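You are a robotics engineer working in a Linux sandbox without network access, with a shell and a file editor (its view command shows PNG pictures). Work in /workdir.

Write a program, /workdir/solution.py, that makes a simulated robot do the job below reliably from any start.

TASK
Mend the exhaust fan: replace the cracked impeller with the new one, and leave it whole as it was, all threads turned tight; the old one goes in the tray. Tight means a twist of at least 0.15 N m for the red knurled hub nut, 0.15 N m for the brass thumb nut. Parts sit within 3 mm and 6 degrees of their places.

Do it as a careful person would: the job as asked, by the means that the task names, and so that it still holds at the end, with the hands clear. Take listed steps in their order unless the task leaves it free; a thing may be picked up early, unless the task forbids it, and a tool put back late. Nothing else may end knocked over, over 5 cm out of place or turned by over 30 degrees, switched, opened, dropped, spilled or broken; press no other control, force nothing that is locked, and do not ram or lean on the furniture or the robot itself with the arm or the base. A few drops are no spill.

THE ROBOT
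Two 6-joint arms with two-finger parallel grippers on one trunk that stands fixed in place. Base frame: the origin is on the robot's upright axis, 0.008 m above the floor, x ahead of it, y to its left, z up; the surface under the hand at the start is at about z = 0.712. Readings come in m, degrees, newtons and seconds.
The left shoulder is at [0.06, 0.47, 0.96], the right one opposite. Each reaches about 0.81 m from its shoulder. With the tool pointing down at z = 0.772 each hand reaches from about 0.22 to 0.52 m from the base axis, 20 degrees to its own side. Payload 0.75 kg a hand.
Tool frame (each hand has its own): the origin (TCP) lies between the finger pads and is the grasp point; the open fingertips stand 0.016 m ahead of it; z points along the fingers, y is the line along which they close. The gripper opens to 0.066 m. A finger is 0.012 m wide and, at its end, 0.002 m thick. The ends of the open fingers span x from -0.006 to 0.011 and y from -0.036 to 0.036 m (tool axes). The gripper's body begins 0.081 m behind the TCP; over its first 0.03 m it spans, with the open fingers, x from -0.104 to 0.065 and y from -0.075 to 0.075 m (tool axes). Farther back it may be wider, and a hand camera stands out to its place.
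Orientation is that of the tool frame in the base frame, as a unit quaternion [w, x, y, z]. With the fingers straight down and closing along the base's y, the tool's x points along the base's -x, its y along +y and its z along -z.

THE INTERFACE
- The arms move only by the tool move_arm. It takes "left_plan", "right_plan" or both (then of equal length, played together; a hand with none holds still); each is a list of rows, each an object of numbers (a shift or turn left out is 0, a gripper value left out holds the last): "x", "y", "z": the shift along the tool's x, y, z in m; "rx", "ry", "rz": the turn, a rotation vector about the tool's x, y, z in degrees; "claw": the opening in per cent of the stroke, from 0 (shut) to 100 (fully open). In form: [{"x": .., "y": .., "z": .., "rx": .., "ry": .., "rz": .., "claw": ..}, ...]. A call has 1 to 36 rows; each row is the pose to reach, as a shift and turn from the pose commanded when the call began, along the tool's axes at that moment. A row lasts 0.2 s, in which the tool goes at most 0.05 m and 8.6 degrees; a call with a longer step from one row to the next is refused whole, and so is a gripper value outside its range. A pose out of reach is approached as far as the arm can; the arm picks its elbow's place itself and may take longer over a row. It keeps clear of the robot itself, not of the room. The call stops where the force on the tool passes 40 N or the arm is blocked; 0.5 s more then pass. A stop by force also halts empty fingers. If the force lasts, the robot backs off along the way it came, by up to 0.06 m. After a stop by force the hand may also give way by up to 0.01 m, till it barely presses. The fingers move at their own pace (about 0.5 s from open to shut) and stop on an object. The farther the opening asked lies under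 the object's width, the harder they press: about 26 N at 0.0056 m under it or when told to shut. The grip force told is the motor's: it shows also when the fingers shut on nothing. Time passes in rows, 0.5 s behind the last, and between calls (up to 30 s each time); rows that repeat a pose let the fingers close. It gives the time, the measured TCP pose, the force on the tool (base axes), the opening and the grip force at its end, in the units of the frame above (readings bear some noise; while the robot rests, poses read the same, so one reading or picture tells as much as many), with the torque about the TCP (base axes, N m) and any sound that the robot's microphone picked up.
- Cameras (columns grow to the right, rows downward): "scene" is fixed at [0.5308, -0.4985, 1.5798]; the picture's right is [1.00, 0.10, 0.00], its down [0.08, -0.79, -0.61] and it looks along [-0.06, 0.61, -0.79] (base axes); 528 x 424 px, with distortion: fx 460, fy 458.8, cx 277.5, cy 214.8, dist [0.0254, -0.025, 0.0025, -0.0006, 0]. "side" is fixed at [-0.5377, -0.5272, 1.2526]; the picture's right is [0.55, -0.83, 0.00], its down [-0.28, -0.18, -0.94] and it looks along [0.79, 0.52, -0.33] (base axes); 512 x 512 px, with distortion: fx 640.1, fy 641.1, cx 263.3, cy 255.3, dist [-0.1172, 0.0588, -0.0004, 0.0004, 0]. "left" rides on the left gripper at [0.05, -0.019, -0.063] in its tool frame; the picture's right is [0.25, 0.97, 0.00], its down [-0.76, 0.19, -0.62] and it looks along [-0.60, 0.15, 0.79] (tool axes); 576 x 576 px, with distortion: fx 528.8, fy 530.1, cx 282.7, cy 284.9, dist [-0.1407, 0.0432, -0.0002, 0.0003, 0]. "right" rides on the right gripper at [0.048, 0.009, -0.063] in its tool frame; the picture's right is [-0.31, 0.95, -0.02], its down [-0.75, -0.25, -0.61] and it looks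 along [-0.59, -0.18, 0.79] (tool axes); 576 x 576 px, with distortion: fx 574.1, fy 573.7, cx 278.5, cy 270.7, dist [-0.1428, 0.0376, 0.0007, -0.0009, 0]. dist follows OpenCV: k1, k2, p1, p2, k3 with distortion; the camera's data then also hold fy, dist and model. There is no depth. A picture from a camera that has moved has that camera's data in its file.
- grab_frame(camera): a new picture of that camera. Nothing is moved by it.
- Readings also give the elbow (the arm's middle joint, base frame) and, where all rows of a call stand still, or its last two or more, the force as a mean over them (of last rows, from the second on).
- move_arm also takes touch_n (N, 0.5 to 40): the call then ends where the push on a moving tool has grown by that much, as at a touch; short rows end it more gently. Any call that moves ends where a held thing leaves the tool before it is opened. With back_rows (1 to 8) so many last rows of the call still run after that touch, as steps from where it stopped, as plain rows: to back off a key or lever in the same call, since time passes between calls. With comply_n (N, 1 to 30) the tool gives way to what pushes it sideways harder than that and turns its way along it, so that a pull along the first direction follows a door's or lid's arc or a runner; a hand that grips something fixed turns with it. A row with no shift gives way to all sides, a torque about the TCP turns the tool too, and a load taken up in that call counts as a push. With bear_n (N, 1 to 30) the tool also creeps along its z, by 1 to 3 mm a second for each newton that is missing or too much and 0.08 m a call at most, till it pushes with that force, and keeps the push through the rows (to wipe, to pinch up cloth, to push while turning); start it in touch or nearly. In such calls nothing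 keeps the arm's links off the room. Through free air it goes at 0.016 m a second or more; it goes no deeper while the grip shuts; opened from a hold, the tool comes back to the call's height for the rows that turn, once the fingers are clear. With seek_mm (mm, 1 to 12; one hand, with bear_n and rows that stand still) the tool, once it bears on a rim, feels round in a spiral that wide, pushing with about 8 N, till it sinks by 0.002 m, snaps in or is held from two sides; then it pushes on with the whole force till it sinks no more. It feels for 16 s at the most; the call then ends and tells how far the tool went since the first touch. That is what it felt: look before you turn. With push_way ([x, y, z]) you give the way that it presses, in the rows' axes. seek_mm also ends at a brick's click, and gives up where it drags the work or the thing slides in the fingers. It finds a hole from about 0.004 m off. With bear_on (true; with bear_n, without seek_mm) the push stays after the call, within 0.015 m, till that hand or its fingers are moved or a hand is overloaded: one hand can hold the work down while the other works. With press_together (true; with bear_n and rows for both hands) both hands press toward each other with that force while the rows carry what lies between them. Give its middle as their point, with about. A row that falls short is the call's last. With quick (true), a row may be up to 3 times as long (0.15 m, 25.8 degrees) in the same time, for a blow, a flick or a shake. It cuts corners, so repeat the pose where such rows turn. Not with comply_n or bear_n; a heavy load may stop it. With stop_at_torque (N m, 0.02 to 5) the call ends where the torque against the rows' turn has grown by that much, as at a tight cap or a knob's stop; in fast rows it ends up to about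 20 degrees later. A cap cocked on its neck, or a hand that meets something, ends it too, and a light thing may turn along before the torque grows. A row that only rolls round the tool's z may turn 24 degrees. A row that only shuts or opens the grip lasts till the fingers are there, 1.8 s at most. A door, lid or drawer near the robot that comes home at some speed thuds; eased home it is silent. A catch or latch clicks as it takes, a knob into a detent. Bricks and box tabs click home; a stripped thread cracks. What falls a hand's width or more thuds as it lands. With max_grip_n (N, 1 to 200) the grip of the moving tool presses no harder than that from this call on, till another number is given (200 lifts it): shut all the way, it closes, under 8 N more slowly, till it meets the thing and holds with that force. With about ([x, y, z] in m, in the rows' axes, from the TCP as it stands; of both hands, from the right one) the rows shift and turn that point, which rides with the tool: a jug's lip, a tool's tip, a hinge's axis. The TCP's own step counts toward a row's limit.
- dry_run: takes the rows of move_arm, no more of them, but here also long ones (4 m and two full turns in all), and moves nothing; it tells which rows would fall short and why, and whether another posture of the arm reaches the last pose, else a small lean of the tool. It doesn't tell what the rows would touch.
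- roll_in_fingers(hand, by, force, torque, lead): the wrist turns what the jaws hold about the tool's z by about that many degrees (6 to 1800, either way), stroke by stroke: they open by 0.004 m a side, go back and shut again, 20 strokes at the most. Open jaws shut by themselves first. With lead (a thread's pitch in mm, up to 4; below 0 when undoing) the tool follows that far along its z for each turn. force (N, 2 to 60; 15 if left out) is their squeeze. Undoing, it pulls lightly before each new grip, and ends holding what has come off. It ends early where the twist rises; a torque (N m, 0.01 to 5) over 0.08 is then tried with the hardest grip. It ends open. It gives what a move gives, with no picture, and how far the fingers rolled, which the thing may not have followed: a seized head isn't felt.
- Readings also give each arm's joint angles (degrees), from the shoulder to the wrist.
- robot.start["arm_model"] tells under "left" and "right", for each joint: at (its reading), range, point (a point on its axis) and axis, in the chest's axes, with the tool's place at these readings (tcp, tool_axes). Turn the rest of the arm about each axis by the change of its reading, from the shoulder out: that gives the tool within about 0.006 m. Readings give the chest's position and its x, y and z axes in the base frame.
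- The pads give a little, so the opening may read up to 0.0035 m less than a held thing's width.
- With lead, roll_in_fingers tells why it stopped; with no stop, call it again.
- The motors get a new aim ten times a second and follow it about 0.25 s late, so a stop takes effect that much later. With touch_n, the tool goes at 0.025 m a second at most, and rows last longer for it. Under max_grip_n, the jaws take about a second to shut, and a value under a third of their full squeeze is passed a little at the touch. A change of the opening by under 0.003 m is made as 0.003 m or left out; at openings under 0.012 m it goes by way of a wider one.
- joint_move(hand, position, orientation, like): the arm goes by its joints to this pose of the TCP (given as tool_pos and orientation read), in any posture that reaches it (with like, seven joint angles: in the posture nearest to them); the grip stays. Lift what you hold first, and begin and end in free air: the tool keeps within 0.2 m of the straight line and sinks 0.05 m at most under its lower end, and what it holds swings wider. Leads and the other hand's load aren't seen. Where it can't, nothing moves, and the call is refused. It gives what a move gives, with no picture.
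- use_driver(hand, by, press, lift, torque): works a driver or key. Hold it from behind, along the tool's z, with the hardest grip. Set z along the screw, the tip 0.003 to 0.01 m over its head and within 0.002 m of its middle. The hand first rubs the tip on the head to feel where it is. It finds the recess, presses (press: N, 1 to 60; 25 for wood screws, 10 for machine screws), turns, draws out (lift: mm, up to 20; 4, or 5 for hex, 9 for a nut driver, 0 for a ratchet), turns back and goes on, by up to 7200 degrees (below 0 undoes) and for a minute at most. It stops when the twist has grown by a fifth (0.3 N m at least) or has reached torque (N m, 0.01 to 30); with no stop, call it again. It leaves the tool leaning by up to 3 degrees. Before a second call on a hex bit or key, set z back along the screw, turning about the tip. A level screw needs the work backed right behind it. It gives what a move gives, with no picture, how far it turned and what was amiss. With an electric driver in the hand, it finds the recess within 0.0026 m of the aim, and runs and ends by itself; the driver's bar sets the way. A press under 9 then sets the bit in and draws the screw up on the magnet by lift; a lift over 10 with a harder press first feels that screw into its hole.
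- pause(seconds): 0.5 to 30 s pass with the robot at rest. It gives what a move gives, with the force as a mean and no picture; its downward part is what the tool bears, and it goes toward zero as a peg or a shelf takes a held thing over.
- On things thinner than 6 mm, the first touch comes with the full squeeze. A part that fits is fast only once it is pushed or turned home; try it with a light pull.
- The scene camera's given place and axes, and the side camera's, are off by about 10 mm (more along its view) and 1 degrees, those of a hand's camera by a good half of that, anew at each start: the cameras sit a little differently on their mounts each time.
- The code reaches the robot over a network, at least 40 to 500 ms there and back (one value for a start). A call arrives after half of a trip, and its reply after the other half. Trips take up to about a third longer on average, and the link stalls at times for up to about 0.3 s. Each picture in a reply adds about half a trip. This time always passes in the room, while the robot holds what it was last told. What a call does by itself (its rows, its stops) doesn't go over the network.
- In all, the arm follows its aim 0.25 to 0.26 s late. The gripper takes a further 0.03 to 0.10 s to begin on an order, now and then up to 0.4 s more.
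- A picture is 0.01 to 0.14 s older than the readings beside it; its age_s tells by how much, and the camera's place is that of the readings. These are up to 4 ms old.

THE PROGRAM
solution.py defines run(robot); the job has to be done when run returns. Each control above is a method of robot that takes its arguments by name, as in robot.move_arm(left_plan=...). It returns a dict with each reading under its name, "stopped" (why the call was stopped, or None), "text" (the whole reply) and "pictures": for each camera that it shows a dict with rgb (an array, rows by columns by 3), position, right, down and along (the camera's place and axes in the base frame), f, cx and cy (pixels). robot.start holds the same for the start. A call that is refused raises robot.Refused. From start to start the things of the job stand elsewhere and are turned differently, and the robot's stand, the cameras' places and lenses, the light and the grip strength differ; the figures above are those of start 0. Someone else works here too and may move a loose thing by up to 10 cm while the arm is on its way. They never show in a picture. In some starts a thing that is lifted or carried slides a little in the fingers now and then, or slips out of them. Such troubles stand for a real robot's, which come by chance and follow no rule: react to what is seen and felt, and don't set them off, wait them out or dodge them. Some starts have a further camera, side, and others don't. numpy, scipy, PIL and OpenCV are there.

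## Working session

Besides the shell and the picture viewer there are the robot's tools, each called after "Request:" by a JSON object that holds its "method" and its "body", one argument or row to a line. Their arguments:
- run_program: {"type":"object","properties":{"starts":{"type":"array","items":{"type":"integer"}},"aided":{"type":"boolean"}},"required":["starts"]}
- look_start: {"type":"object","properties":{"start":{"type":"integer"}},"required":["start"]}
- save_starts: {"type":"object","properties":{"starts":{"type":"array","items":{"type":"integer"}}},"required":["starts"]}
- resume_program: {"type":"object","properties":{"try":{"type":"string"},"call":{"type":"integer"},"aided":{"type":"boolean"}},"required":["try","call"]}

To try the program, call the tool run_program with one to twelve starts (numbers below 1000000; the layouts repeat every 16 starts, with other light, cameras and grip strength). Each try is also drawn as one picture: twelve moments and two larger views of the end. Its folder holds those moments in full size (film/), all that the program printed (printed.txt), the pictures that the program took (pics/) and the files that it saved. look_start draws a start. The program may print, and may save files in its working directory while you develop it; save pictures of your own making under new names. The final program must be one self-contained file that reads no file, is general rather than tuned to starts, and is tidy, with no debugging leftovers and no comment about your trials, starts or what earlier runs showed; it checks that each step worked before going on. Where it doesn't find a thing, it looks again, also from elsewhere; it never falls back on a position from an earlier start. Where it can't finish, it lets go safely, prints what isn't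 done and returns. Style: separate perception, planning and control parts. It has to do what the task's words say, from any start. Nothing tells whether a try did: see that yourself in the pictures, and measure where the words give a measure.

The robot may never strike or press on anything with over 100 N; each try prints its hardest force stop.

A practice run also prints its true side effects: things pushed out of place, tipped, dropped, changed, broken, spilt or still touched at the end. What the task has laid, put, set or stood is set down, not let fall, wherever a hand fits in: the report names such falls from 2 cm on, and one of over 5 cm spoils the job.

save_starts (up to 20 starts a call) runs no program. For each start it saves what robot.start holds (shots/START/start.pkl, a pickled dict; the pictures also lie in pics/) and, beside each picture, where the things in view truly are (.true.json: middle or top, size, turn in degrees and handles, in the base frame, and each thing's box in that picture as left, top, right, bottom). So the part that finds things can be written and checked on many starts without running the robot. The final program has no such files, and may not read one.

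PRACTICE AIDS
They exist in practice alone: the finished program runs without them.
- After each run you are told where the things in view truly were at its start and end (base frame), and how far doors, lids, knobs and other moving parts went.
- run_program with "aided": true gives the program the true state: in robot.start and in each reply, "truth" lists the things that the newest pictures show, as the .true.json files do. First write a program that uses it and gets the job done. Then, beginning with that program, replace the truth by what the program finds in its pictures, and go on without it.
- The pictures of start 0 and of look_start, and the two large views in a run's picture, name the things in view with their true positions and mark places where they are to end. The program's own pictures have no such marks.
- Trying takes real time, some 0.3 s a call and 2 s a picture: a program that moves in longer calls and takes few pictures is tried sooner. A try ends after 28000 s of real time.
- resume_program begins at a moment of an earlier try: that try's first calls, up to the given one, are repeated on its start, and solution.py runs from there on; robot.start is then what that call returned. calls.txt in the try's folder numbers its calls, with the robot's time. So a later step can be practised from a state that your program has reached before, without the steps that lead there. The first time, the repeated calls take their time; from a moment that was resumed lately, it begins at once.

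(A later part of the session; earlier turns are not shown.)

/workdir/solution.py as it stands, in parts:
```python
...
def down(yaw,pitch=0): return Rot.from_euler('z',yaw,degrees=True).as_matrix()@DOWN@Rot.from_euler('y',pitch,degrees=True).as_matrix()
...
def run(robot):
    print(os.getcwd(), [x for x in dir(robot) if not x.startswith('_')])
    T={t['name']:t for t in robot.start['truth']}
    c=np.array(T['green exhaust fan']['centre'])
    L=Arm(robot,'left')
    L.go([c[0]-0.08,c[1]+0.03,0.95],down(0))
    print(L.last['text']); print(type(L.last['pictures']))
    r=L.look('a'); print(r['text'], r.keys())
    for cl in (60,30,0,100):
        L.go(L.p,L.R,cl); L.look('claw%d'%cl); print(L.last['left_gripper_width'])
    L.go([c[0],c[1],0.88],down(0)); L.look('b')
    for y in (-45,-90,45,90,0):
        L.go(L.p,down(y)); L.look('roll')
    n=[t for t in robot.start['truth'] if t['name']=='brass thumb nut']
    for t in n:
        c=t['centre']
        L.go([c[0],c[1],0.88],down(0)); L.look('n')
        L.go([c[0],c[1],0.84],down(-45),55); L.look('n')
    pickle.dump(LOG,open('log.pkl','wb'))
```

```bash
cd /workdir; cat > dev/geo.py <<'E'
import numpy as np, cv2, pickle, json
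from scipy.spatial.transform import Rotation as Rot
np.set_printoptions(suppress=True,precision=4,linewidth=170)
def q2R(q): return Rot.from_quat([q[1],q[2],q[3],q[0]]).as_matrix()
def camR(p): return np.array([p['right'],p['down'],p['along']]).T
def mount(st,h):
    p=st['pictures'][h]; R=q2R(st[h+'_orientation']); t=np.array(st[h+'_tool_pos'])
    return R.T@camR(p), R.T@(p['position']-t)
def proj(p,X):
    X=np.asarray(X); x=X[...,0]/X[...,2]; y=X[...,1]/X[...,2]; k1,k2,p1,p2,k3=p.get('dist',np.zeros(5))
    r=x*x+y*y; g=1+r*(k1+r*(k2+r*k3))
    return np.stack([p['f']*(x*g+2*p1*x*y+p2*(r+2*x*x))+p['cx'],p.get('fy',p['f'])*(y*g+p1*(r+2*y*y)+2*p2*x*y)+p['cy']],-1)
def undist(p,uv):
    K=np.array([[p['f'],0,p['cx']],[0,p.get('fy',p['f']),p['cy']],[0,0,1]])
    return cv2.undistortPointsIter(np.asarray(uv,float).reshape(-1,1,2),K,np.array(p.get('dist',np.zeros(5)),float),None,None,(3,30,1e-9)).reshape(-1,2)
def load(s): return pickle.load(open(f'/workdir/shots/{s}/start.pkl','rb'))
E
cat > dev/t1.py <<'E'
from geo import *
tiles=[]
for s in range(40):
    st=load(s)
    for h in ('left','right'):
        R,t=mount(st,h); p=st['pictures'][h]
        if s<10: print(s,h,t,Rot.from_matrix(R).as_euler('xyz',degrees=True).round(1),p['f'],p['rgb'].shape, 'side' in st['pictures'])
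for s in (1,5,6,8):
    st=load(s)
    for h in ('left',):
        R,t=mount(st,h); p=st['pictures'][h]
        for sg in (-1,1):
            uv=proj(p,(np.array([0,sg*0.033,0.016])-t)@R)
            im=cv2.getRectSubPix(p['rgb'],(220,260),(uv[0],uv[1]+50))
            tiles.append(cv2.resize(((im/255.)**0.6*255).astype(np.uint8),None,fx=1.7,fy=1.7))
cv2.imwrite('/workdir/v/a.png',np.vstack([np.hstack(tiles[:4]),np.hstack(tiles[4:])])[...,::-1])
print([ (s,list(load(s)['pictures']),load(s)['pictures']['scene']['rgb'].shape) for s in range(40) if len(load(s)['pictures'])<4 or load(s)['pictures']['scene']['rgb'].shape!=(424,528,3)])
E
cd dev; python3 t1.py
```

```text
0 left [ 0.0489 -0.018  -0.0617] [-38.1   0.2  75.8] 528.8 (576, 576, 3) True
0 right [ 0.0498  0.0087 -0.062 ] [-37.8   0.9 108. ] 574.1 (576, 576, 3) True
1 left [ 0.0502 -0.0112 -0.0636] [-35.1   5.6  78.4] 529.2 (576, 576, 3) True
1 right [ 0.0509  0.0148 -0.0633] [-31.9   0.   99.1] 515.6 (576, 576, 3) True
2 left [ 0.0509 -0.0157 -0.0639] [-41.1  -1.3  72.9] 562.7 (576, 576, 3) True
2 right [ 0.0488  0.0155 -0.063 ] [-35.    2.1 107.6] 525.5 (576, 576, 3) True
3 left [ 0.0567 -0.0084 -0.0651] [-32.5  -1.8  70.9] 565.4 (576, 576, 3) True
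3 right [ 0.0583  0.0088 -0.0659] [-36.8  -1.4 103.6] 574.8 (576, 576, 3) True
4 left [ 0.0519 -0.0163 -0.0604] [-32.6   0.9  72.8] 541.7 (576, 576, 3) True
4 right [ 0.0582  0.0129 -0.0667] [-32.2   2.2 106.8] 493.0 (576, 576, 3) True
5 left [ 0.0438 -0.0142 -0.0632] [-36.3   1.3  76.9] 506.9 (576, 576, 3) True
5 right [ 0.0518  0.0105 -0.0642] [-40.8   3.3 104. ] 496.1 (576, 576, 3) True
6 left [ 0.0461 -0.0152 -0.0606] [-40.2  -2.6  75.3] 458.8 (576, 576, 3) True
6 right [ 0.0563  0.0089 -0.0634] [-39.1  -4.9 104. ] 550.5 (576, 576, 3) True
7 left [ 0.0518 -0.0147 -0.0653] [-32.1  -1.3  78.2] 551.9 (576, 576, 3) True
7 right [ 0.0486  0.0123 -0.0612] [-34.8   0.5 106.6] 445.4 (576, 576, 3) True
8 left [ 0.0522 -0.0078 -0.0656] [-39.7   0.5  69.6] 550.7 (576, 576, 3) True
8 right [ 0.0509  0.0119 -0.0614] [-36.4  -1.5 106.5] 480.5 (576, 576, 3) True
9 left [ 0.0427 -0.0176 -0.0624] [-35.9   0.1  70.9] 459.8 (576, 576, 3) True
9 right [ 0.0546  0.0139 -0.0619] [-37.3   3.1 104.4] 560.0 (576, 576, 3) True
[]
```

View /workdir/v/a.png

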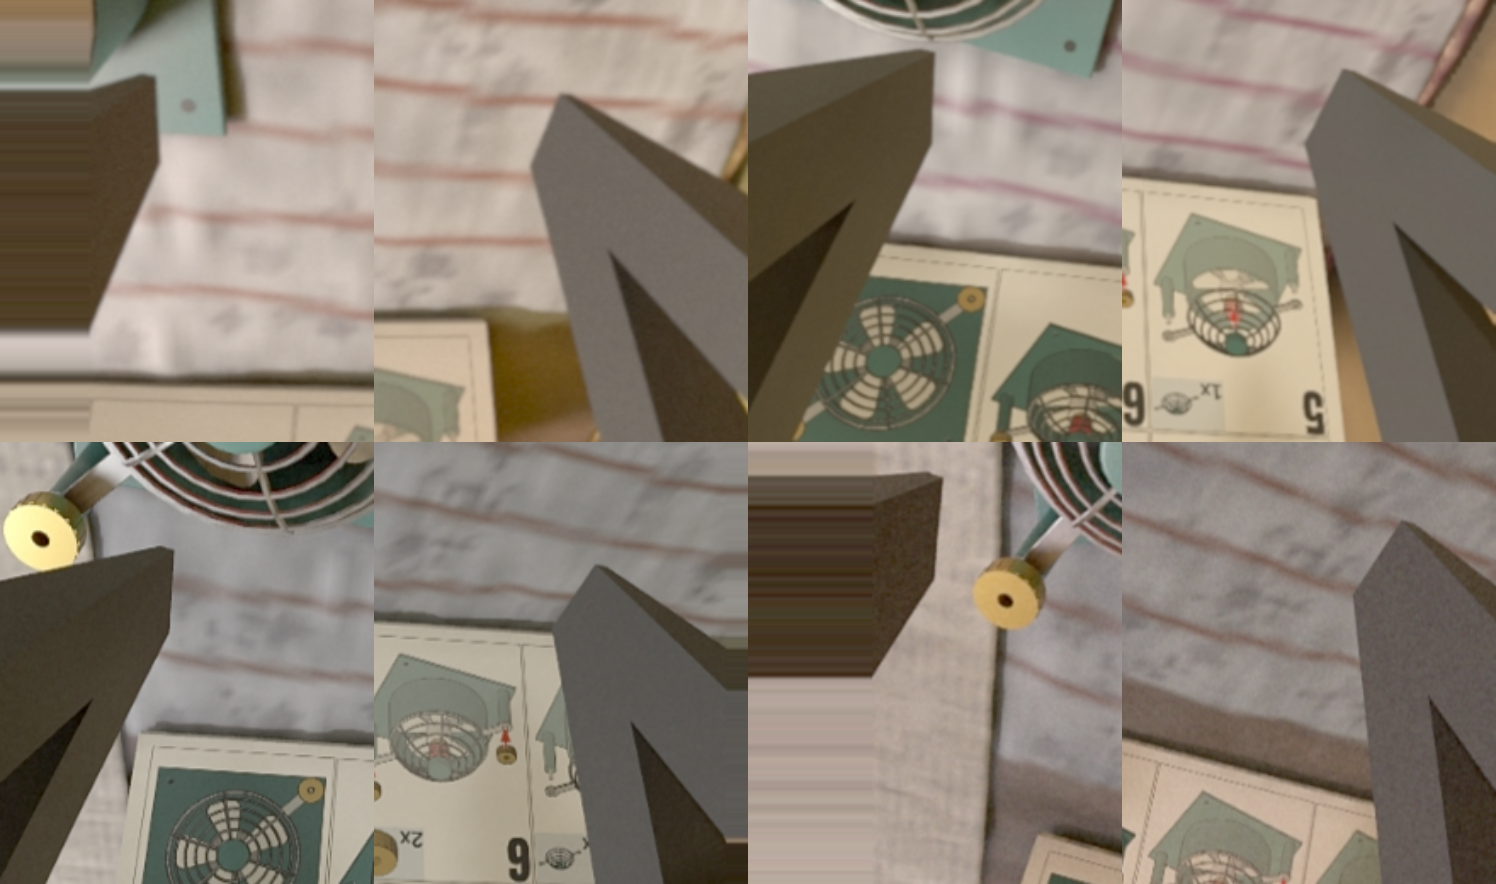

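```bash
cd /workdir/dev; cat > t2.py <<'E'
from geo import *
from scipy.optimize import least_squares
from scipy.sparse import lil_matrix
def lines(m,sg,w):
    a,b,s1,s2,s3,th,y0,s4,zt=m
    A=np.array([a,y0,zt]);B=np.array([-b,y0,zt]);C=np.array([a,y0+th,zt])
    L=[(A,B),(B,B+0.03*np.array([-s1,s4,-1])),(C+0.02*np.array([s2,s3,-1]),C)]
    f=lambda P:np.array([P[0],sg*(w/2+P[1]),P[2]])
    return [(f(P),f(Q)) for P,Q in L]
def resid(m,R,t,obs,w):
    out=[]
    for (sg,k),xy in obs.items():
        P,Q=lines(m,sg,w)[k]; n=np.cross((P-t)@R,(Q-t)@R); n/=np.hypot(n[0],n[1])
        out.append((xy@n[:2]+n[2])*520)
    return np.concatenate(out)
m0=np.array([.006,.006,.2,.3,.3,.002,0,0,.016])
st=load(5);R,t=mount(st,'left');p=st['pictures']['left']
obs={}
for sg,x0,pts in ((-1,748,[(935,52),(931,143),(748,73),(770,440),(922,50)]),(1,1122,[(1343,69),(1306,142),(1496,150),(1372,440),(1353,72)])):
    uv=proj(p,(np.array([0,sg*0.033,0.016])-t)@R)
    P=undist(p,(np.array(pts)-[x0,0])/1.7+[uv[0]-110,uv[1]+50-130])
    obs[sg,0]=P[[0,1]];obs[sg,1]=P[[1,3]];obs[sg,2]=P[[2,4]]
sig=np.array([.0005,.0005,.2,.2,.2,.0005,.0003,.02,.0002])
r=least_squares(lambda x:np.r_[resid(x[:9],R,t+x[9:],obs,.066),(x[:9]-m0)/sig,x[9:]/.003],np.r_[m0,0,0,0],x_scale=np.r_[sig,[.003]*3])
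m=r.x[:9];print(r.x,r.cost)
def samples(p,m,R,t,w):
    U=[];N=[];K=[]
    for sg in(-1,1):
        for k,(P,Q) in enumerate(lines(m,sg,w)):
            s=np.linspace(.08,.92,16)[:,None];X=P+s*(Q-P)
            u=proj(p,(X-t)@R);d=proj(p,(X+.01*(Q-P)-t)@R)-u;d/=np.linalg.norm(d,axis=1)[:,None]
            U.append(u);N.append(np.c_[-d[:,1],d[:,0]]*sg);K+=[(sg,k)]*16
    return np.vstack(U),np.vstack(N),np.array(K)
def samp(g,P): 
    P=P.astype(np.float32);return cv2.remap(g,P[...,0],P[...,1],cv2.INTER_LINEAR,borderMode=cv2.BORDER_CONSTANT,borderValue=np.nan)
def measure(p,m,R,t,w,coarse=True):
    g=cv2.GaussianBlur(p['rgb'].astype(np.float32).mean(2),(0,0),1)
    if coarse:
        lg=np.log(g+8);best=(-1,)
        ax=np.arange(-.008,.0081,.0005)
        for dz in np.arange(-.009,.0091,.0015):
            t1=t+R[:,2]*dz;U,N,K=samples(p,m,R,t1,w)
            Jx=(samples(p,m,R,t1+R[:,0]*.001,w)[0]-U)/.001;Jy=(samples(p,m,R,t1+R[:,1]*.001,w)[0]-U)/.001
            G=np.array(np.meshgrid(ax,ax)).reshape(2,-1).T
            V=U+G[:,0,None,None]*Jx+G[:,1,None,None]*Jy
            sc=np.nan_to_num(np.clip(samp(lg,V+3*N)-samp(lg,V-3*N),-.3,.4)).sum(1)
            i=sc.argmax()
            if sc[i]>best[0]:best=(sc[i],t1+R[:,:2]@G[i])
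        t=best[1]
    for rng in (8,4):
        U,N,K=samples(p,m,R,t,w);s=np.arange(-rng,rng+.1,.25)
        V=U[:,None]+s[:,None]*N[:,None]
        d=np.nan_to_num(samp(g,V+N[:,None])-samp(g,V-N[:,None]));i=d.argmax(1)
        ok=(d.max(1)>7)&(i>0)&(i<len(s)-1)&(U.min(1)>10)&(U.max(1)<565)
        E=undist(p,V[np.arange(len(i)),i])
        obs={(sg,k):E[ok&(K[:,0]==sg)&(K[:,1]==k)] for sg in(-1,1) for k in range(3)}
        r=least_squares(lambda x:np.r_[resid(m,R,t+x,obs,w),x/.005],np.zeros(3),loss='soft_l1',x_scale=.001);t=t+r.x
    return t,obs,np.median(abs(r.fun))
if __name__=='__main__':
  D=[]
  for s in range(40):
    st=load(s)
    for h in('left','right'):
        R,t=mount(st,h);p=st['pictures'][h];w=st[h+'_gripper_width']
        t1,obs,e=measure(p,m,R,t,w); D.append([p,R,t,t1,obs,w,e,np.zeros(3)])
  for it in range(2):
    G=[d for d in D if min(len(v) for v in d[4].values())>=3 and d[6]<2]
    print(len(G),np.round([d[6] for d in G],1))
    sig=np.array([.005,.005,.2,.2,.2,.002,.002,.1,.005])
    def F(x):
        o=[(x[:9]-m0)/sig]
        for i,d in enumerate(G):
            e=x[9+6*i:15+6*i]
            rr=resid(x[:9],Rot.from_rotvec(e[3:]).as_matrix()@d[1],d[2]+e[:3],d[4],d[5])/.5
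            o+= [rr/(1+rr*rr/4)**.35,e[:3]/.002,e[3:]/.007]
        return o
    x=np.r_[m,np.concatenate([np.r_[d[3]-d[2],d[7]] for d in G])]
    o=F(x);S=lil_matrix((sum(map(len,o)),len(x)),dtype=int);S[:,:9]=1;k=9
    for i in range(len(G)):
        n=len(o[1+3*i])+6;S[k:k+n,9+6*i:15+6*i]=1;k+=n
    from scipy.optimize._numdiff import approx_derivative
    for _ in range(15):
        f=lambda x:np.concatenate(F(x));J=approx_derivative(f,x,sparsity=S,method='2-point').toarray();x=x-0.8*np.linalg.solve(J.T@J,J.T@f(x))
    m=x[:9];E=x[9:].reshape(-1,6);print(repr(m*1000),np.sqrt(np.diag(np.linalg.inv(J.T@J)))[:9]*1000)
    print('cam-axes std',np.array([e[:3]@d[1] for e,d in zip(E,G)]).std(0)*1000,E[:,:3].mean(0)*1000,abs(E[:,:3]).max(0)*1000,np.degrees(E[:,3:].std(0)),np.median(abs(f(x))))
    for e,d in zip(E,G): d[3]=d[2]+e[:3];d[7]=e[3:]
    for d in D: d[3],d[4],d[6]=measure(d[0],m,Rot.from_rotvec(d[7]).as_matrix()@d[1],d[2],d[5])
  print(D[0][3],D[1][3])
E
time python3 t2.py
```

```text
[ 0.005   0.0049  0.4572  0.1441  0.5957  0.0018  0.0002  0.1627  0.016  -0.0038  0.0005  0.0002] 61.867337502657925
53 [0.4 0.4 0.3 0.6 0.3 1.  0.6 0.4 1.5 0.3 0.4 0.6 1.1 1.1 0.3 0.8 0.4 0.6 0.9 0.9 0.3 0.3 0.9 0.8 0.8 0.5 0.5 0.4 0.4 0.5 0.8 0.8 0.5 0.2 0.4 0.8 0.5 0.6 0.3 0.3 0.8 0.4
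 0.5 0.8 0.8 0.4 0.6 0.2 0.5 0.6 0.3 0.5 1.8]
array([ 14.0177,  -5.5729, 339.7916, 206.0541, 422.8289,   1.5519,  -4.9722,  89.5455,   5.2364]) [0.7387 0.8883 3.9421 2.5924 6.0748 0.0932 0.53   1.934  1.3336]
cam-axes std [3.2935 2.9501 4.6318] [-0.0441 -0.0433  0.0368] [8.9895 7.8253 8.6213] [0.4243 0.3094 0.3503] 0.352260468518507
59 [0.2 0.3 1.4 0.1 0.2 0.2 0.2 0.2 0.3 0.2 0.2 0.3 0.2 0.2 0.2 0.1 0.2 0.2 0.2 0.2 0.3 0.2 0.1 0.1 0.2 0.2 0.3 0.2 0.2 0.  0.2 0.9 0.2 0.1 0.1 0.3 0.2 0.3 0.2 0.2 0.2 0.2
 0.  0.  0.2 0.2 0.5 0.1 0.2 0.2 0.2 0.2 0.1 0.2 0.1 0.2 0.2 0.2 0.5]
array([ 14.9305,  -6.6514, 341.1531, 207.0215, 418.6538,   1.5788,  -5.4664,  89.7432,   4.1067]) [0.69   0.8297 3.4838 2.3946 5.6037 0.0823 0.4967 1.6825 1.2518]
cam-axes std [3.3937 3.0759 4.5109] [-0.0442 -0.1176  0.0365] [8.7532 7.9596 8.4617] [0.42   0.3328 0.3716] 0.37325886556596755
[ 0.0504 -0.014  -0.0584] [ 0.0475  0.0063 -0.0576]
real	0m18.791s
user	0m23.373s
sys	0m1.218s
```

```bash
cd /workdir/dev; sed -i 's/sig=np.array(\[.005,.005,.2,.2,.2,.002,.002,.1,.005\])/sig=np.array([.005,.005,.2,.2,.2,.002,.00001,.1,.00001])/; s/for it in range(2)/for it in range(3)/; s/e\[:3\]\/.002/e[:3]\/.004/; s/print(len(G),np.round.*/print(len(G))/' t2.py
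cat >> t2.py <<'E'
  L=pickle.load(open('../runs/002_start3/log.pkl','rb'))
  for tag,r,last in L[:7]:
    p=r['pictures']['left'];R,t=mount({**last,'pictures':r['pictures']},'left');w=last['left_gripper_width']
    t1,obs,e=measure(p,m,R,t,w);print(tag,w,t*1000,t1*1000,e,Rot.from_matrix(R).as_euler('xyz',degrees=True))
E
python3 t2.py
```

```text
[ 0.005   0.0049  0.4572  0.1441  0.5957  0.0018  0.0002  0.1627  0.016  -0.0038  0.0005  0.0002] 61.867337502657925
53
array([  7.5713,   2.3805, 335.3042, 207.2433, 420.109 ,   1.806 ,  -0.0016,  87.4052,  16.0005]) [0.5494 0.5479 3.9453 2.5949 6.0812 0.1048 0.01   1.934  0.01  ]
cam-axes std [2.936  3.4439 5.3844] [-0.0402  0.0704 -1.4539] [10.0098  7.105  11.274 ] [0.431  0.3113 0.3463] 0.34897287794180665
60
array([  7.7715,   2.1379, 335.3147, 209.276 , 415.2705,   1.9262,  -0.0018,  87.1922,  16.0005]) [0.5168 0.5157 3.6466 2.4923 5.9376 0.0916 0.01   1.7641 0.01  ]
cam-axes std [2.8668 3.6664 5.3375] [-0.0295 -0.0814 -1.3587] [10.1551  7.0914 11.331 ] [0.4125 0.339  0.3631] 0.3766239570104107
59
array([  7.7404,   2.1842, 334.5354, 209.2967, 414.5875,   1.8865,  -0.0018,  86.6378,  16.0005]) [0.521  0.52   3.6631 2.4808 5.8771 0.0921 0.01   1.7707 0.01  ]
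cam-axes std [2.8594 3.6983 5.3216] [-0.0342 -0.0658 -1.4645] [10.0027  7.0831 11.408 ] [0.4199 0.3379 0.3674] 0.39439825008306356
[ 0.0502 -0.0167 -0.0589] [ 0.0468  0.0075 -0.0579]
a 0.0661 [ 56.4665  -8.784  -65.0418] [ 58.8144 -13.3923 -74.4905] 0.20711338748049535 [-32.6162  -1.7765  70.9801]
claw60 0.04 [ 57.1336  -8.079  -65.4503] [ 58.6377 -13.3844 -74.4918] 0.2561550086678077 [-32.5295  -1.7851  70.9775]
claw30 0.0199 [ 57.1336  -8.079  -65.4503] [ 58.5741 -13.4065 -74.2961] 0.31707772100458265 [-32.5287  -1.7874  70.979 ]
claw0 0.0 [ 57.1336  -8.079  -65.4503] [ 52.4911 -13.7746 -59.5173] 0.8768282751631805 [-32.5287  -1.7874  70.979 ]
claw100 0.0658 [ 57.134   -8.179  -65.4509] [ 58.5611 -13.3273 -74.3765] 0.2882394741652239 [-32.5287  -1.7874  70.979 ]
b 0.0658 [ 55.9207  -8.8654 -63.8396] [ 58.6012 -13.3666 -74.0802] 0.21150420087523214 [-32.6306  -1.7677  70.9503]
roll 0.0658 [ 56.7866  -7.8884 -64.9328] [ 58.5495 -12.9557 -74.1344] 0.2802876079368355 [-32.5221  -1.7391  71.2606]
```

```bash
cd /workdir; python3 - <<'E'
import cv2,numpy as np
a=[cv2.resize(((cv2.imread(f'runs/002_start3/pics/{n}_left.png')[:340,:420]/255.)**0.6*255).astype(np.uint8),None,fx=2.2,fy=2.2,interpolation=cv2.INTER_CUBIC) for n in('002','031')]
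cv2.imwrite('v/a.png',np.hstack(a))
E
```

```text
(no output)
```

View /workdir/v/a.png

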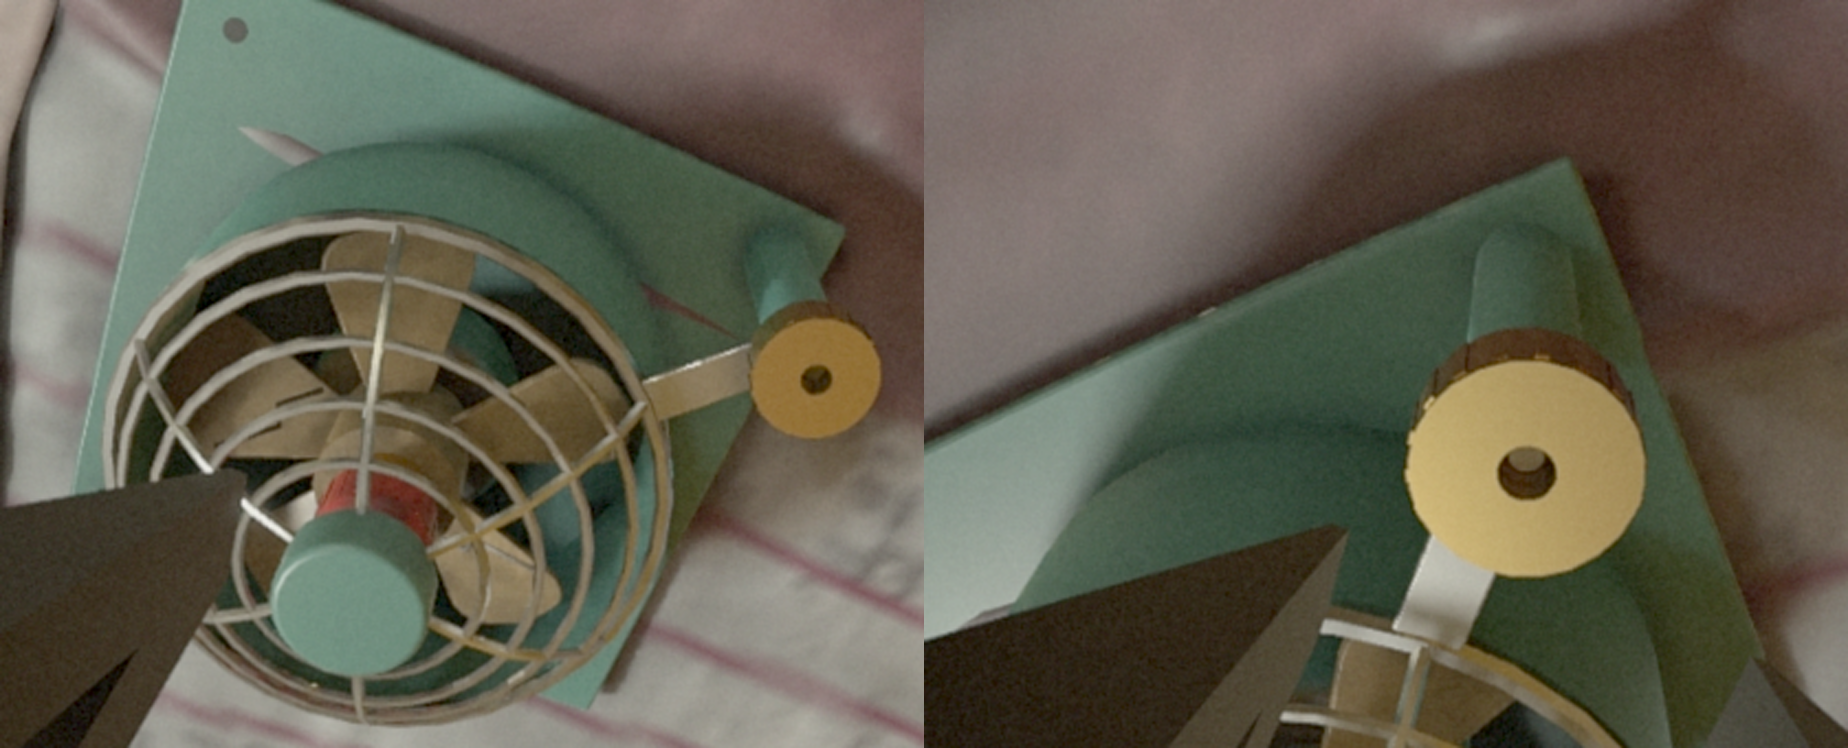

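```bash
cd /workdir; mkdir -p src; cat > src/a_geometry.py <<'E'
"""Replace the cracked impeller of an exhaust fan.

The fan is taken apart from the top (thumb nuts, guard, hub nut, collar, impeller), the loose
parts are parked on the free cloth beside it, and it is built up again round the new impeller.
The arm's readings are only roughly right, so each grasp and each fit is steered by a hand camera.

Parts of this file: geometry, shapes of the things, perception, planning, control, the job.
Lengths are in metres, angles in radians unless named otherwise; a pose is a 4 x 4 matrix.
"""
from collections import namedtuple
from functools import cached_property

import cv2
import numpy as np
from scipy.spatial.transform import Rotation

# ======================================================================================
# Geometry
# ======================================================================================

MM = 0.001
DEG = np.pi / 180
UP = np.array([0.0, 0.0, 1.0])
FINGERS_DOWN = np.diag([-1.0, 1.0, -1.0])


def turn(vector):
    return Rotation.from_rotvec(vector).as_matrix()


def turn_vector(matrix):
    return Rotation.from_matrix(matrix[:3, :3]).as_rotvec()


def unit(vectors):
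    return vectors / np.maximum(np.linalg.norm(vectors, axis=-1, keepdims=True), 1e-12)


def wrap(angle, period=2 * np.pi):
    return (angle + period / 2) % period - period / 2


def pose_of(position=(0, 0, 0), rotation=None):
    pose = np.eye(4)
    pose[:3, 3] = position
    if rotation is not None:
        pose[:3, :3] = rotation
    return pose


def upright(position, yaw=0.0):
    return pose_of(position, turn(UP * yaw))


def pointing_down(position, yaw=0.0):
    return pose_of(position, turn(UP * yaw) @ FINGERS_DOWN)


def yaw_of(pose):
    """The turn about the vertical, of an upright thing or of a hand that points down."""
    return np.arctan2(-pose[0, 1], pose[1, 1])


def inverse(pose):
    return pose_of(-pose[:3, :3].T @ pose[:3, 3], pose[:3, :3].T)


def carry(pose, points):
    return np.asarray(points) @ pose[:3, :3].T + pose[:3, 3]


def shifted(pose, shift):
    return pose_of(pose[:3, 3] + shift, pose[:3, :3])


def nudged(pose, step):
    """The pose shifted by step[:3] and turned about its own origin by step[3:], in outer axes."""
    return pose_of(pose[:3, 3] + step[:3], turn(step[3:]) @ pose[:3, :3])


def gap(start, end):
    """The step that nudges start to end."""
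    return np.r_[end[:3, 3] - start[:3, 3], turn_vector(end[:3, :3] @ start[:3, :3].T)]


def lever(arm):
    """Turns a step of a rigid body at one point into its step at the point `arm` away."""
    matrix = np.eye(6)
    matrix[:3, 3:] = np.cross(np.eye(3), arm).T
    return matrix


def around(angles):
    return np.stack([np.cos(angles), np.sin(angles), np.zeros_like(angles)], -1)


E
cat > dev/core0.py <<'E'
import sys; sys.path.insert(0,'/workdir/src')
from a_geometry import *
np.set_printoptions(suppress=True,precision=3,linewidth=170)
# edge kinds
STEP,GREEN,DARK,WIRE=range(4)
Edges=namedtuple('Edges','points tangents kinds')
def join(parts): return Edges(*(np.concatenate(c) for c in zip(*parts)))
def pick(e,keep): return Edges(*(c[keep] for c in e))
def line(a,b,n,kind=STEP):
    a,b=np.array(a,float),np.array(b,float); s=(np.arange(n)[:,None]+1)/(n+1)
    return Edges(a+s*(b-a),np.tile(unit(b-a),(n,1)),np.full(n,kind))
def ring(c,r,n,kind=STEP):
    a=np.arange(n)*2*np.pi/n
    return Edges(np.array(c)+r*around(a),around(a+np.pi/2),np.full(n,kind))
def flanks(xy,r,z0,z1,eye,n,kind=STEP):
    d=eye[:2]-xy; D=np.linalg.norm(d); a0=np.arctan2(d[1],d[0]); h=np.arccos(min(r/max(D,1e-9),1))
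    A=np.r_[xy,0]+r*around(a0+h);B=np.r_[xy,0]+r*around(a0-h)
    e=join([line(A+UP*z0,A+UP*z1,n,kind),line(B+UP*z1,B+UP*z0,n,kind)])
    return e
def hidden(points,eye,cyls):
    out=np.zeros(len(points),bool); d=eye-points
    dz=np.where(abs(d[:,2])<1e-9,1e-9,d[:,2])
    for x,y,r,z0,z1 in cyls:
        lo=np.clip((z0-points[:,2])/dz,0,1);hi=np.clip((z1-points[:,2])/dz,0,1)
        o=points[:,:2]-(x,y)
        t=np.clip(-(o*d[:,:2]).sum(1)/np.maximum((d[:,:2]**2).sum(1),1e-12),lo,hi)
        out|=(hi-lo>1e-3)&(np.linalg.norm(o+t[:,None]*d[:,:2],axis=1)<r*0.99)
    return out
def finger_edges(w):
    out=[]
    for sg in(-1,1):
        f=lambda P:np.array([P[0],sg*(w/2+P[1]),P[2]])
        A=np.array([7.6,0,16])*MM;B=np.array([-2.3,0,16])*MM;C=A+[0,1.9*MM,0]
        for P,Q,n in((A,B,10),(B,B+.03*np.array([-.335,.087,-1]),16),(C+.02*np.array([.209,.415,-1]),C,16)):
            out.append(line(f(P),f(Q),n,DARK) if sg>0 else line(f(Q),f(P),n,DARK))
    return join(out)
def finger_hulls(w):
    H=[]
    for sg in(-1,1):
        H.append(np.array([[x,sg*(w/2+y),.016-d] for d in np.linspace(0,.055,8) for x in(.0076+.209*d,-.0023-.335*d) for y in(.087*d,.0019+.415*d)]))
    return H
def sample(img,P):
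    P=np.asarray(P,np.float32); return cv2.remap(img,P[...,0],P[...,1],cv2.INTER_LINEAR,borderMode=cv2.BORDER_REPLICATE)
class View:
    def __init__(s,p):
        s.rgb=p['rgb'];s.f=np.array([p['f'],p.get('fy',p['f'])]);s.c=np.array([p['cx'],p['cy']]);s.dist=np.array(p.get('dist',np.zeros(5)),float)
        s.free=np.zeros(s.rgb.shape[:2],np.uint8);s.free[4:-4,4:-4]=1
        u,_,vt=np.linalg.svd(np.array([p['right'],p['down'],p['along']]).T)
        s.given=pose_of(p['position'],u@vt)
    def project(s,X):
        z=np.maximum(X[...,2],1e-3);x=np.clip(X[...,0]/z,-1.3,1.3);y=np.clip(X[...,1]/z,-1.3,1.3);k1,k2,p1,p2,k3=s.dist
        r=np.minimum(x*x+y*y,1.2);g=1+r*(k1+r*(k2+r*k3))
        return np.stack([x*g+2*p1*x*y+p2*(r+2*x*x),y*g+p1*(r+2*y*y)+2*p2*x*y],-1)*s.f+s.c
    def cover(s,X,margin=5):
        h=cv2.convexHull(np.round(s.project(X)).astype(np.int32));cv2.fillConvexPoly(s.free,h,0);cv2.polylines(s.free,[h],True,0,2*margin)
    def shows(s,U):
        I=np.clip(np.round(U).astype(int),0,np.array(s.free.shape[::-1])-1);return s.free[I[...,1],I[...,0]]>0
    @cached_property
    def tones(s):
        l=np.log(cv2.GaussianBlur(s.rgb.astype(np.float32),(0,0),.8)+12)
        return l
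    def outline(s,T,e):
        X=carry(T,e.points);U=s.project(X);d=unit(s.project(X+1e-4*e.tangents@T[:3,:3].T)-U)
        return X,U,np.c_[-d[:,1],d[:,0]]
    @cached_property
    def smooth(s): return cv2.GaussianBlur(s.rgb.astype(np.float32),(0,0),.7)
    def find_edges(s,U,N,kinds,rng):
        t=np.arange(-rng-3,rng+3.01,.5);A=np.c_[N[:,1],-N[:,0]]
        V=U[:,None]+t[:,None]*N[:,None]
        P=sum(sample(s.smooth,V+k*A[:,None]) for k in(-2,-1,0,1,2))/5
        lev=P.mean((1,2))[:,None]+20
        a,b=P[:,4:-8],P[:,8:-4];t=t[6:-6]
        step=np.linalg.norm(b-a,axis=2)/lev/1.7
        L=np.log(P+12);g=L[...,1]-L[...,0];dg=g[:,:-12]-g[:,12:]
        m=P.mean(2)
        R=np.choose(kinds[:,None],[step,(step*.5+(g[:,4:-8]-g[:,8:-4]).clip(0))*(dg>.06),(b-a).mean(2).clip(0)/lev,(m[:,6:-6]-np.maximum(m[:,:-12],m[:,12:])).clip(0)/lev])
        peak=np.zeros_like(R);peak[:,1:-1]=R[:,1:-1]*((R[:,1:-1]>=R[:,:-2])&(R[:,1:-1]>R[:,2:]))
        i=(np.sqrt(peak)*np.exp(-.5*(t/(.8*rng))**2)).argmax(1).clip(1,len(t)-2);k=np.arange(len(i))
        l,c,r=R[k,i-1],R[k,i],R[k,i+1]
        off=t[i]+.5*np.clip(.5*(l-r)/np.minimum(l-2*c+r,-1e-9),-.5,.5)
        return off,peak[k,i]
def refine(view,shape,cam,pose,cov,start=None,ranges=(8,6,4,3,3)):
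    """cam: outer<-camera ; pose: outer<-thing prior; cov in outer axes at thing origin"""
    T=pose if start is None else start;ci=inverse(cam);info0=np.linalg.inv(cov)
    for rng in ranges:
        e=shape((inverse(T)@cam)[:3,3]);X,U,N=view.outline(ci@T,e);ok=view.shows(U)
        e=pick(e,ok);X,U,N=X[ok],U[ok],N[ok]
        if len(U)<6: return T,cov,0,0,None
        off,st=view.find_edges(U,N,e.kinds,rng)
        G=np.stack([((view.project(X+1e-5*ci[:3,k])-U)*N).sum(1)/1e-5 for k in range(3)],1)
        J=np.c_[G,np.cross(e.points@T[:3,:3].T,G)]
        w0=np.clip((st-.02)/.06,0,1);x=np.zeros(6);g=gap(T,pose)
        for c in (rng,rng*.6,rng*.35,rng*.25):
            r=off-J@x;w=w0/(1+(r/c)**2)**2
            H=(J.T*w)@J+info0;x=np.linalg.solve(H,(J.T*w)@off+info0@g)
        T=nudged(T,x)
    r=off-J@x;good=(abs(r)<1.2)&(w0>.3)
    return T,np.linalg.inv(H),good.mean(),good.sum(),(U+off[:,None]*N,good,U+(J@x)[:,None]*N)
def edge_maps(view,blur):
    L=cv2.GaussianBlur(view.tones,(0,0),1.);gx=cv2.Sobel(L,-1,1,0,scale=1/8);gy=cv2.Sobel(L,-1,0,1,scale=1/8)
    M=np.zeros((4,16)+L.shape[:2],np.float32);ker=cv2.getStructuringElement(cv2.MORPH_ELLIPSE,(2*blur+1,)*2)
    for k in range(16):
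        a=k*np.pi/8;d=gx*np.cos(a)+gy*np.sin(a);t=-gx*np.sin(a)+gy*np.cos(a)
        for j,(u,v,c) in enumerate(((np.linalg.norm(d,axis=2),np.linalg.norm(t,axis=2),.06),(d[...,0]-d[...,1],abs(t[...,0]-t[...,1]),.03),(d.mean(2),abs(t.mean(2)),.04))):
            m=(np.clip((u-1.5*v)/c-.1,0,1)*view.free).astype(np.float32)
            M[j,k]=cv2.GaussianBlur(cv2.dilate(m,ker),(0,0),blur*.6)
    M[3]=M[0]*.5
    return M
def search(view,shape,cam,poses,px,blur=3,top=4):
    M=edge_maps(view,blur);H,W=M.shape[2:];M=np.pad((M-.25)*view.free,((0,0),(0,0),(px,px),(px,px)));out=[];ci=inverse(cam)
    for T in poses:
        e=shape((inverse(T)@cam)[:3,3]);X,U,N=view.outline(ci@T,e);k=np.round(np.arctan2(N[:,1],N[:,0])/(np.pi/8)).astype(int)%16
        I=np.round(U).astype(int);ok=(I>=0).all(1)&(I[:,0]<W)&(I[:,1]<H)
        if ok.sum()<5: continue
        S=sum(M[j,o,y:y+2*px+1:2,x:x+2*px+1:2] for j,o,(x,y) in zip(e.kinds[ok],k[ok],I[ok]))
        iy,ix=np.unravel_index(S.argmax(),S.shape);z=1/np.mean(1/X[ok,2])
        out.append((S.max(),shifted(T,cam[:3,:2]@(np.array([2*ix-px,2*iy-px])/view.f*z))))
    return [T for _,T in sorted(out,key=lambda o:-o[0])[:top]]
def calibrate(view,mount,w):
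    sh=lambda eye:finger_edges(w);cov=np.diag([.006]*3+[1e-4]*3)**2
    c=search(view,sh,mount,[pose_of(mount[:3,2]*d) for d in np.arange(-.015,.016,.0025)],90)
    r=max((refine(view,sh,mount,np.eye(4),cov,T) for T in c),key=lambda r:r[3])
    return inverse(r[0])@mount,r
def read(r,h): 
    q=r[h+'_orientation'];return pose_of(r[h+'_tool_pos'],Rotation.from_quat([*q[1:],q[0]]).as_matrix())
def draw(view,r,sc=1):
    im=cv2.resize(((view.rgb[...,::-1]/255.)**.65*255).astype(np.uint8),None,fx=sc,fy=sc,interpolation=cv2.INTER_CUBIC)
    if r[4] is not None:
      for u,g in zip(r[4][2],r[4][1]): cv2.circle(im,tuple(np.round(((u+.5)*sc-.5)*8).astype(int).tolist()),10,(0,255,0) if g else (0,0,255),-1,cv2.LINE_AA,3)
    return im
FP=dict(half=82,th=4.8,post=96.8,postr=7,nutr=12,nutz=79.2,bore=3,hole=96.8,holer=3,ductr=63,ductz=59,knobr=14,knobz=106)
def fan_shape(P,nuts=(1,1),guard=True,mask=False):
    p={k:v*MM for k,v in P.items()}
    def sh(eye):
        c=p['half']*2**.5;C=[(c,0,p['th']),(0,c,p['th']),(-c,0,p['th']),(0,-c,p['th'])]
        E=[line(C[i],C[(i+1)%4],40,GREEN) for i in range(4)];cy=[(0,0,p['ductr']+.002,0,p['ductz']+.004)]
        if guard: cy+=[(0,0,.05,0,.085),(0,0,p['knobr'],0,p['knobz'])];E+=[ring((0,0,p['knobz']),p['knobr'],30)]
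        for sg,n in zip((1,-1),nuts):
            x=sg*p['post'];E+=[ring((0,sg*p['hole'],p['th']),p['holer'],10),flanks(np.array([x,0]),p['postr'],.008,.055,eye,10)];cy+=[(x,0,p['postr'],0,.059)]
            if n: E+=[ring((x,0,p['nutz']),p['nutr'],40),ring((x,0,p['nutz']),p['bore'],12)];cy+=[(x,0,p['nutr']+.0005,.062,p['nutz'])]
        e=join(E);h=hidden(e.points,eye,cy)
        return (e,~h) if mask else pick(e,~h)
    return sh
E
cat > dev/t3.py <<'E'
from core0 import *
import pickle,time
L=pickle.load(open('../runs/002_start3/log.pkl','rb'))
v=View(L[1][1]['pictures']['left']);m0=inverse(read(L[1][2],'left'))@v.given
mount,r=calibrate(v,m0,L[1][2]['left_gripper_width']);print(mount[:3,3]*1000,r[2:4])
fan=upright([.454,.201,.717],-54.7*DEG);ims=[]
for tag,r,last in L:
    v=View(r['pictures']['left']);tool=read(last,'left');cam=tool@mount
    for h in finger_hulls(last['left_gripper_width']): v.cover(carry(inverse(mount),h))
    sh=fan_shape(FP);t=time.time()
    A=lever(fan[:3,3]-tool[:3,3]);cov=A@np.diag([.01]*3+[4*DEG]*3)**2@A.T
    c=search(v,sh,cam,[nudged(fan,np.r_[cam[:3,2]*d,0,0,y*DEG]) for d in(-.012,-.006,0,.006,.012) for y in(-4,-2,0,2,4)],70,4)
    res=max((refine(v,sh,cam,fan,cov,T,(16,12,10,8,6,4,3,3)) for T in c),key=lambda r:r[3])
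    true=fan@inverse(res[0])@tool;g=gap(tool,true);A=np.linalg.inv(A);sd=np.sqrt(np.diag(A@res[1]@A.T))
    print(tag,(g[:3]*1000).round(1),(g[3:]/DEG).round(2),round(res[2],2),res[3],(sd[:3]*1000).round(1),(sd[3:]/DEG).round(2),round(time.time()-t,1),last['left_joint angles'])
    ims.append(draw(v,res))
cv2.imwrite('../v/a.png',np.vstack([np.hstack([ims[i] for i in r]) for r in((0,5,7),(11,12,14))]))
E
cd dev; python3 t3.py
```

```text
[ 58.569 -13.396 -74.538] (np.float64(0.8928571428571429), np.int64(75))
a [-0.3 -1.8 -0.9] [ 3.16 -3.2  -4.79] 0.74 151 [0.5 0.4 0.3] [0.09 0.13 0.08] 0.7 [37.0, 9.4, 0.0, 99.2, -0.2, 71.7, 37.2]
claw60 [-0.2 -1.8 -0.3] [ 3.22 -2.95 -4.75] 0.77 155 [0.5 0.5 0.3] [0.12 0.15 0.07] 0.7 [37.1, 9.7, 0.0, 98.9, -0.2, 71.7, 37.3]
claw30 [ 1.1 -1.8 -1.5] [ 3.2  -2.68 -4.87] 0.73 172 [0.4 0.4 0.3] [0.11 0.12 0.06] 0.9 [37.1, 9.7, 0.0, 98.9, -0.2, 71.7, 37.3]
claw0 [ 1.7 -0.9 -2.3] [ 2.9  -2.58 -4.96] 0.76 181 [0.4 0.4 0.3] [0.1  0.12 0.06] 0.7 [37.1, 9.7, 0.0, 98.9, -0.2, 71.7, 37.3]
claw100 [-0.6 -1.7 -0.6] [ 3.18 -3.05 -4.76] 0.74 150 [0.5 0.4 0.3] [0.09 0.13 0.07] 0.7 [37.1, 9.7, 0.0, 98.9, -0.2, 71.7, 37.3]
b [ 1.2 -3.5 -1. ] [ 3.34 -2.56 -4.73] 0.68 67 [0.2 0.2 0.2] [0.08 0.12 0.08] 0.8 [34.5, 29.2, 0.0, 82.7, -0.2, 68.7, 34.7]
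roll [-3.1  9.2 12.2] [-1.05 -2.58 -5.22] 0.47 75 [0.3 0.3 0.3] [0.12 0.14 0.09] 0.7 [34.3, 29.5, 0.0, 82.3, -0.2, 68.4, -10.2]
roll [ 1.1 -2.1 -0.6] [ 2.79 -3.07 -5.4 ] 0.6 101 [0.2 0.2 0.2] [0.1  0.07 0.08] 0.7 [34.3, 29.5, 0.0, 82.3, -0.1, 68.4, -55.2]
roll [ 1.4  0.  -0.9] [ 1.54 -1.58 -4.57] 0.61 88 [0.2 0.3 0.2] [0.15 0.08 0.06] 0.8 [34.3, 29.5, 0.0, 82.3, -0.1, 68.4, 79.0]
roll [-0.7  3.  -0.8] [ 0.35 -2.63 -4.39] 0.58 92 [0.2 0.4 0.2] [0.14 0.08 0.09] 0.7 [34.3, 29.5, 0.0, 82.3, -0.1, 68.4, 123.7]
roll [1.5 4.9 3. ] [ 0.78 -1.64 -5.36] 0.55 60 [0.3 0.2 0.2] [0.1  0.13 0.08] 0.7 [34.3, 29.5, 0.0, 82.3, 0.0, 68.4, 34.5]
n [ 3.1 -1.1 -7.7] [ 3.68 -1.35 -5.37] 0.92 108 [0.3 0.2 0.5] [0.1  0.12 0.09] 0.8 [29.4, 15.9, 0.0, 106.5, 0.1, 59.0, 29.3]
n [ 1.7 -3.4 -4.3] [ 3.24 -2.42 -5.93] 0.81 118 [0.1 0.1 0.1] [0.07 0.08 0.07] 0.7 [29.3, 18.3, 0.0, 109.2, -0.1, 52.2, -15.4]
n [ 3.3 -3.8 -8.5] [ 3.07 -2.52 -4.09] 0.94 90 [0.3 0.2 0.6] [0.12 0.14 0.15] 0.7 [37.7, 49.7, 0.0, 46.0, -0.1, 84.2, 37.6]
n [ 2.3 -4.2 -7.5] [ 3.   -3.18 -4.26] 0.93 83 [0.2 0.2 0.4] [0.09 0.12 0.24] 0.9 [37.8, 52.5, 0.0, 47.2, -0.1, 80.2, -6.9]
```

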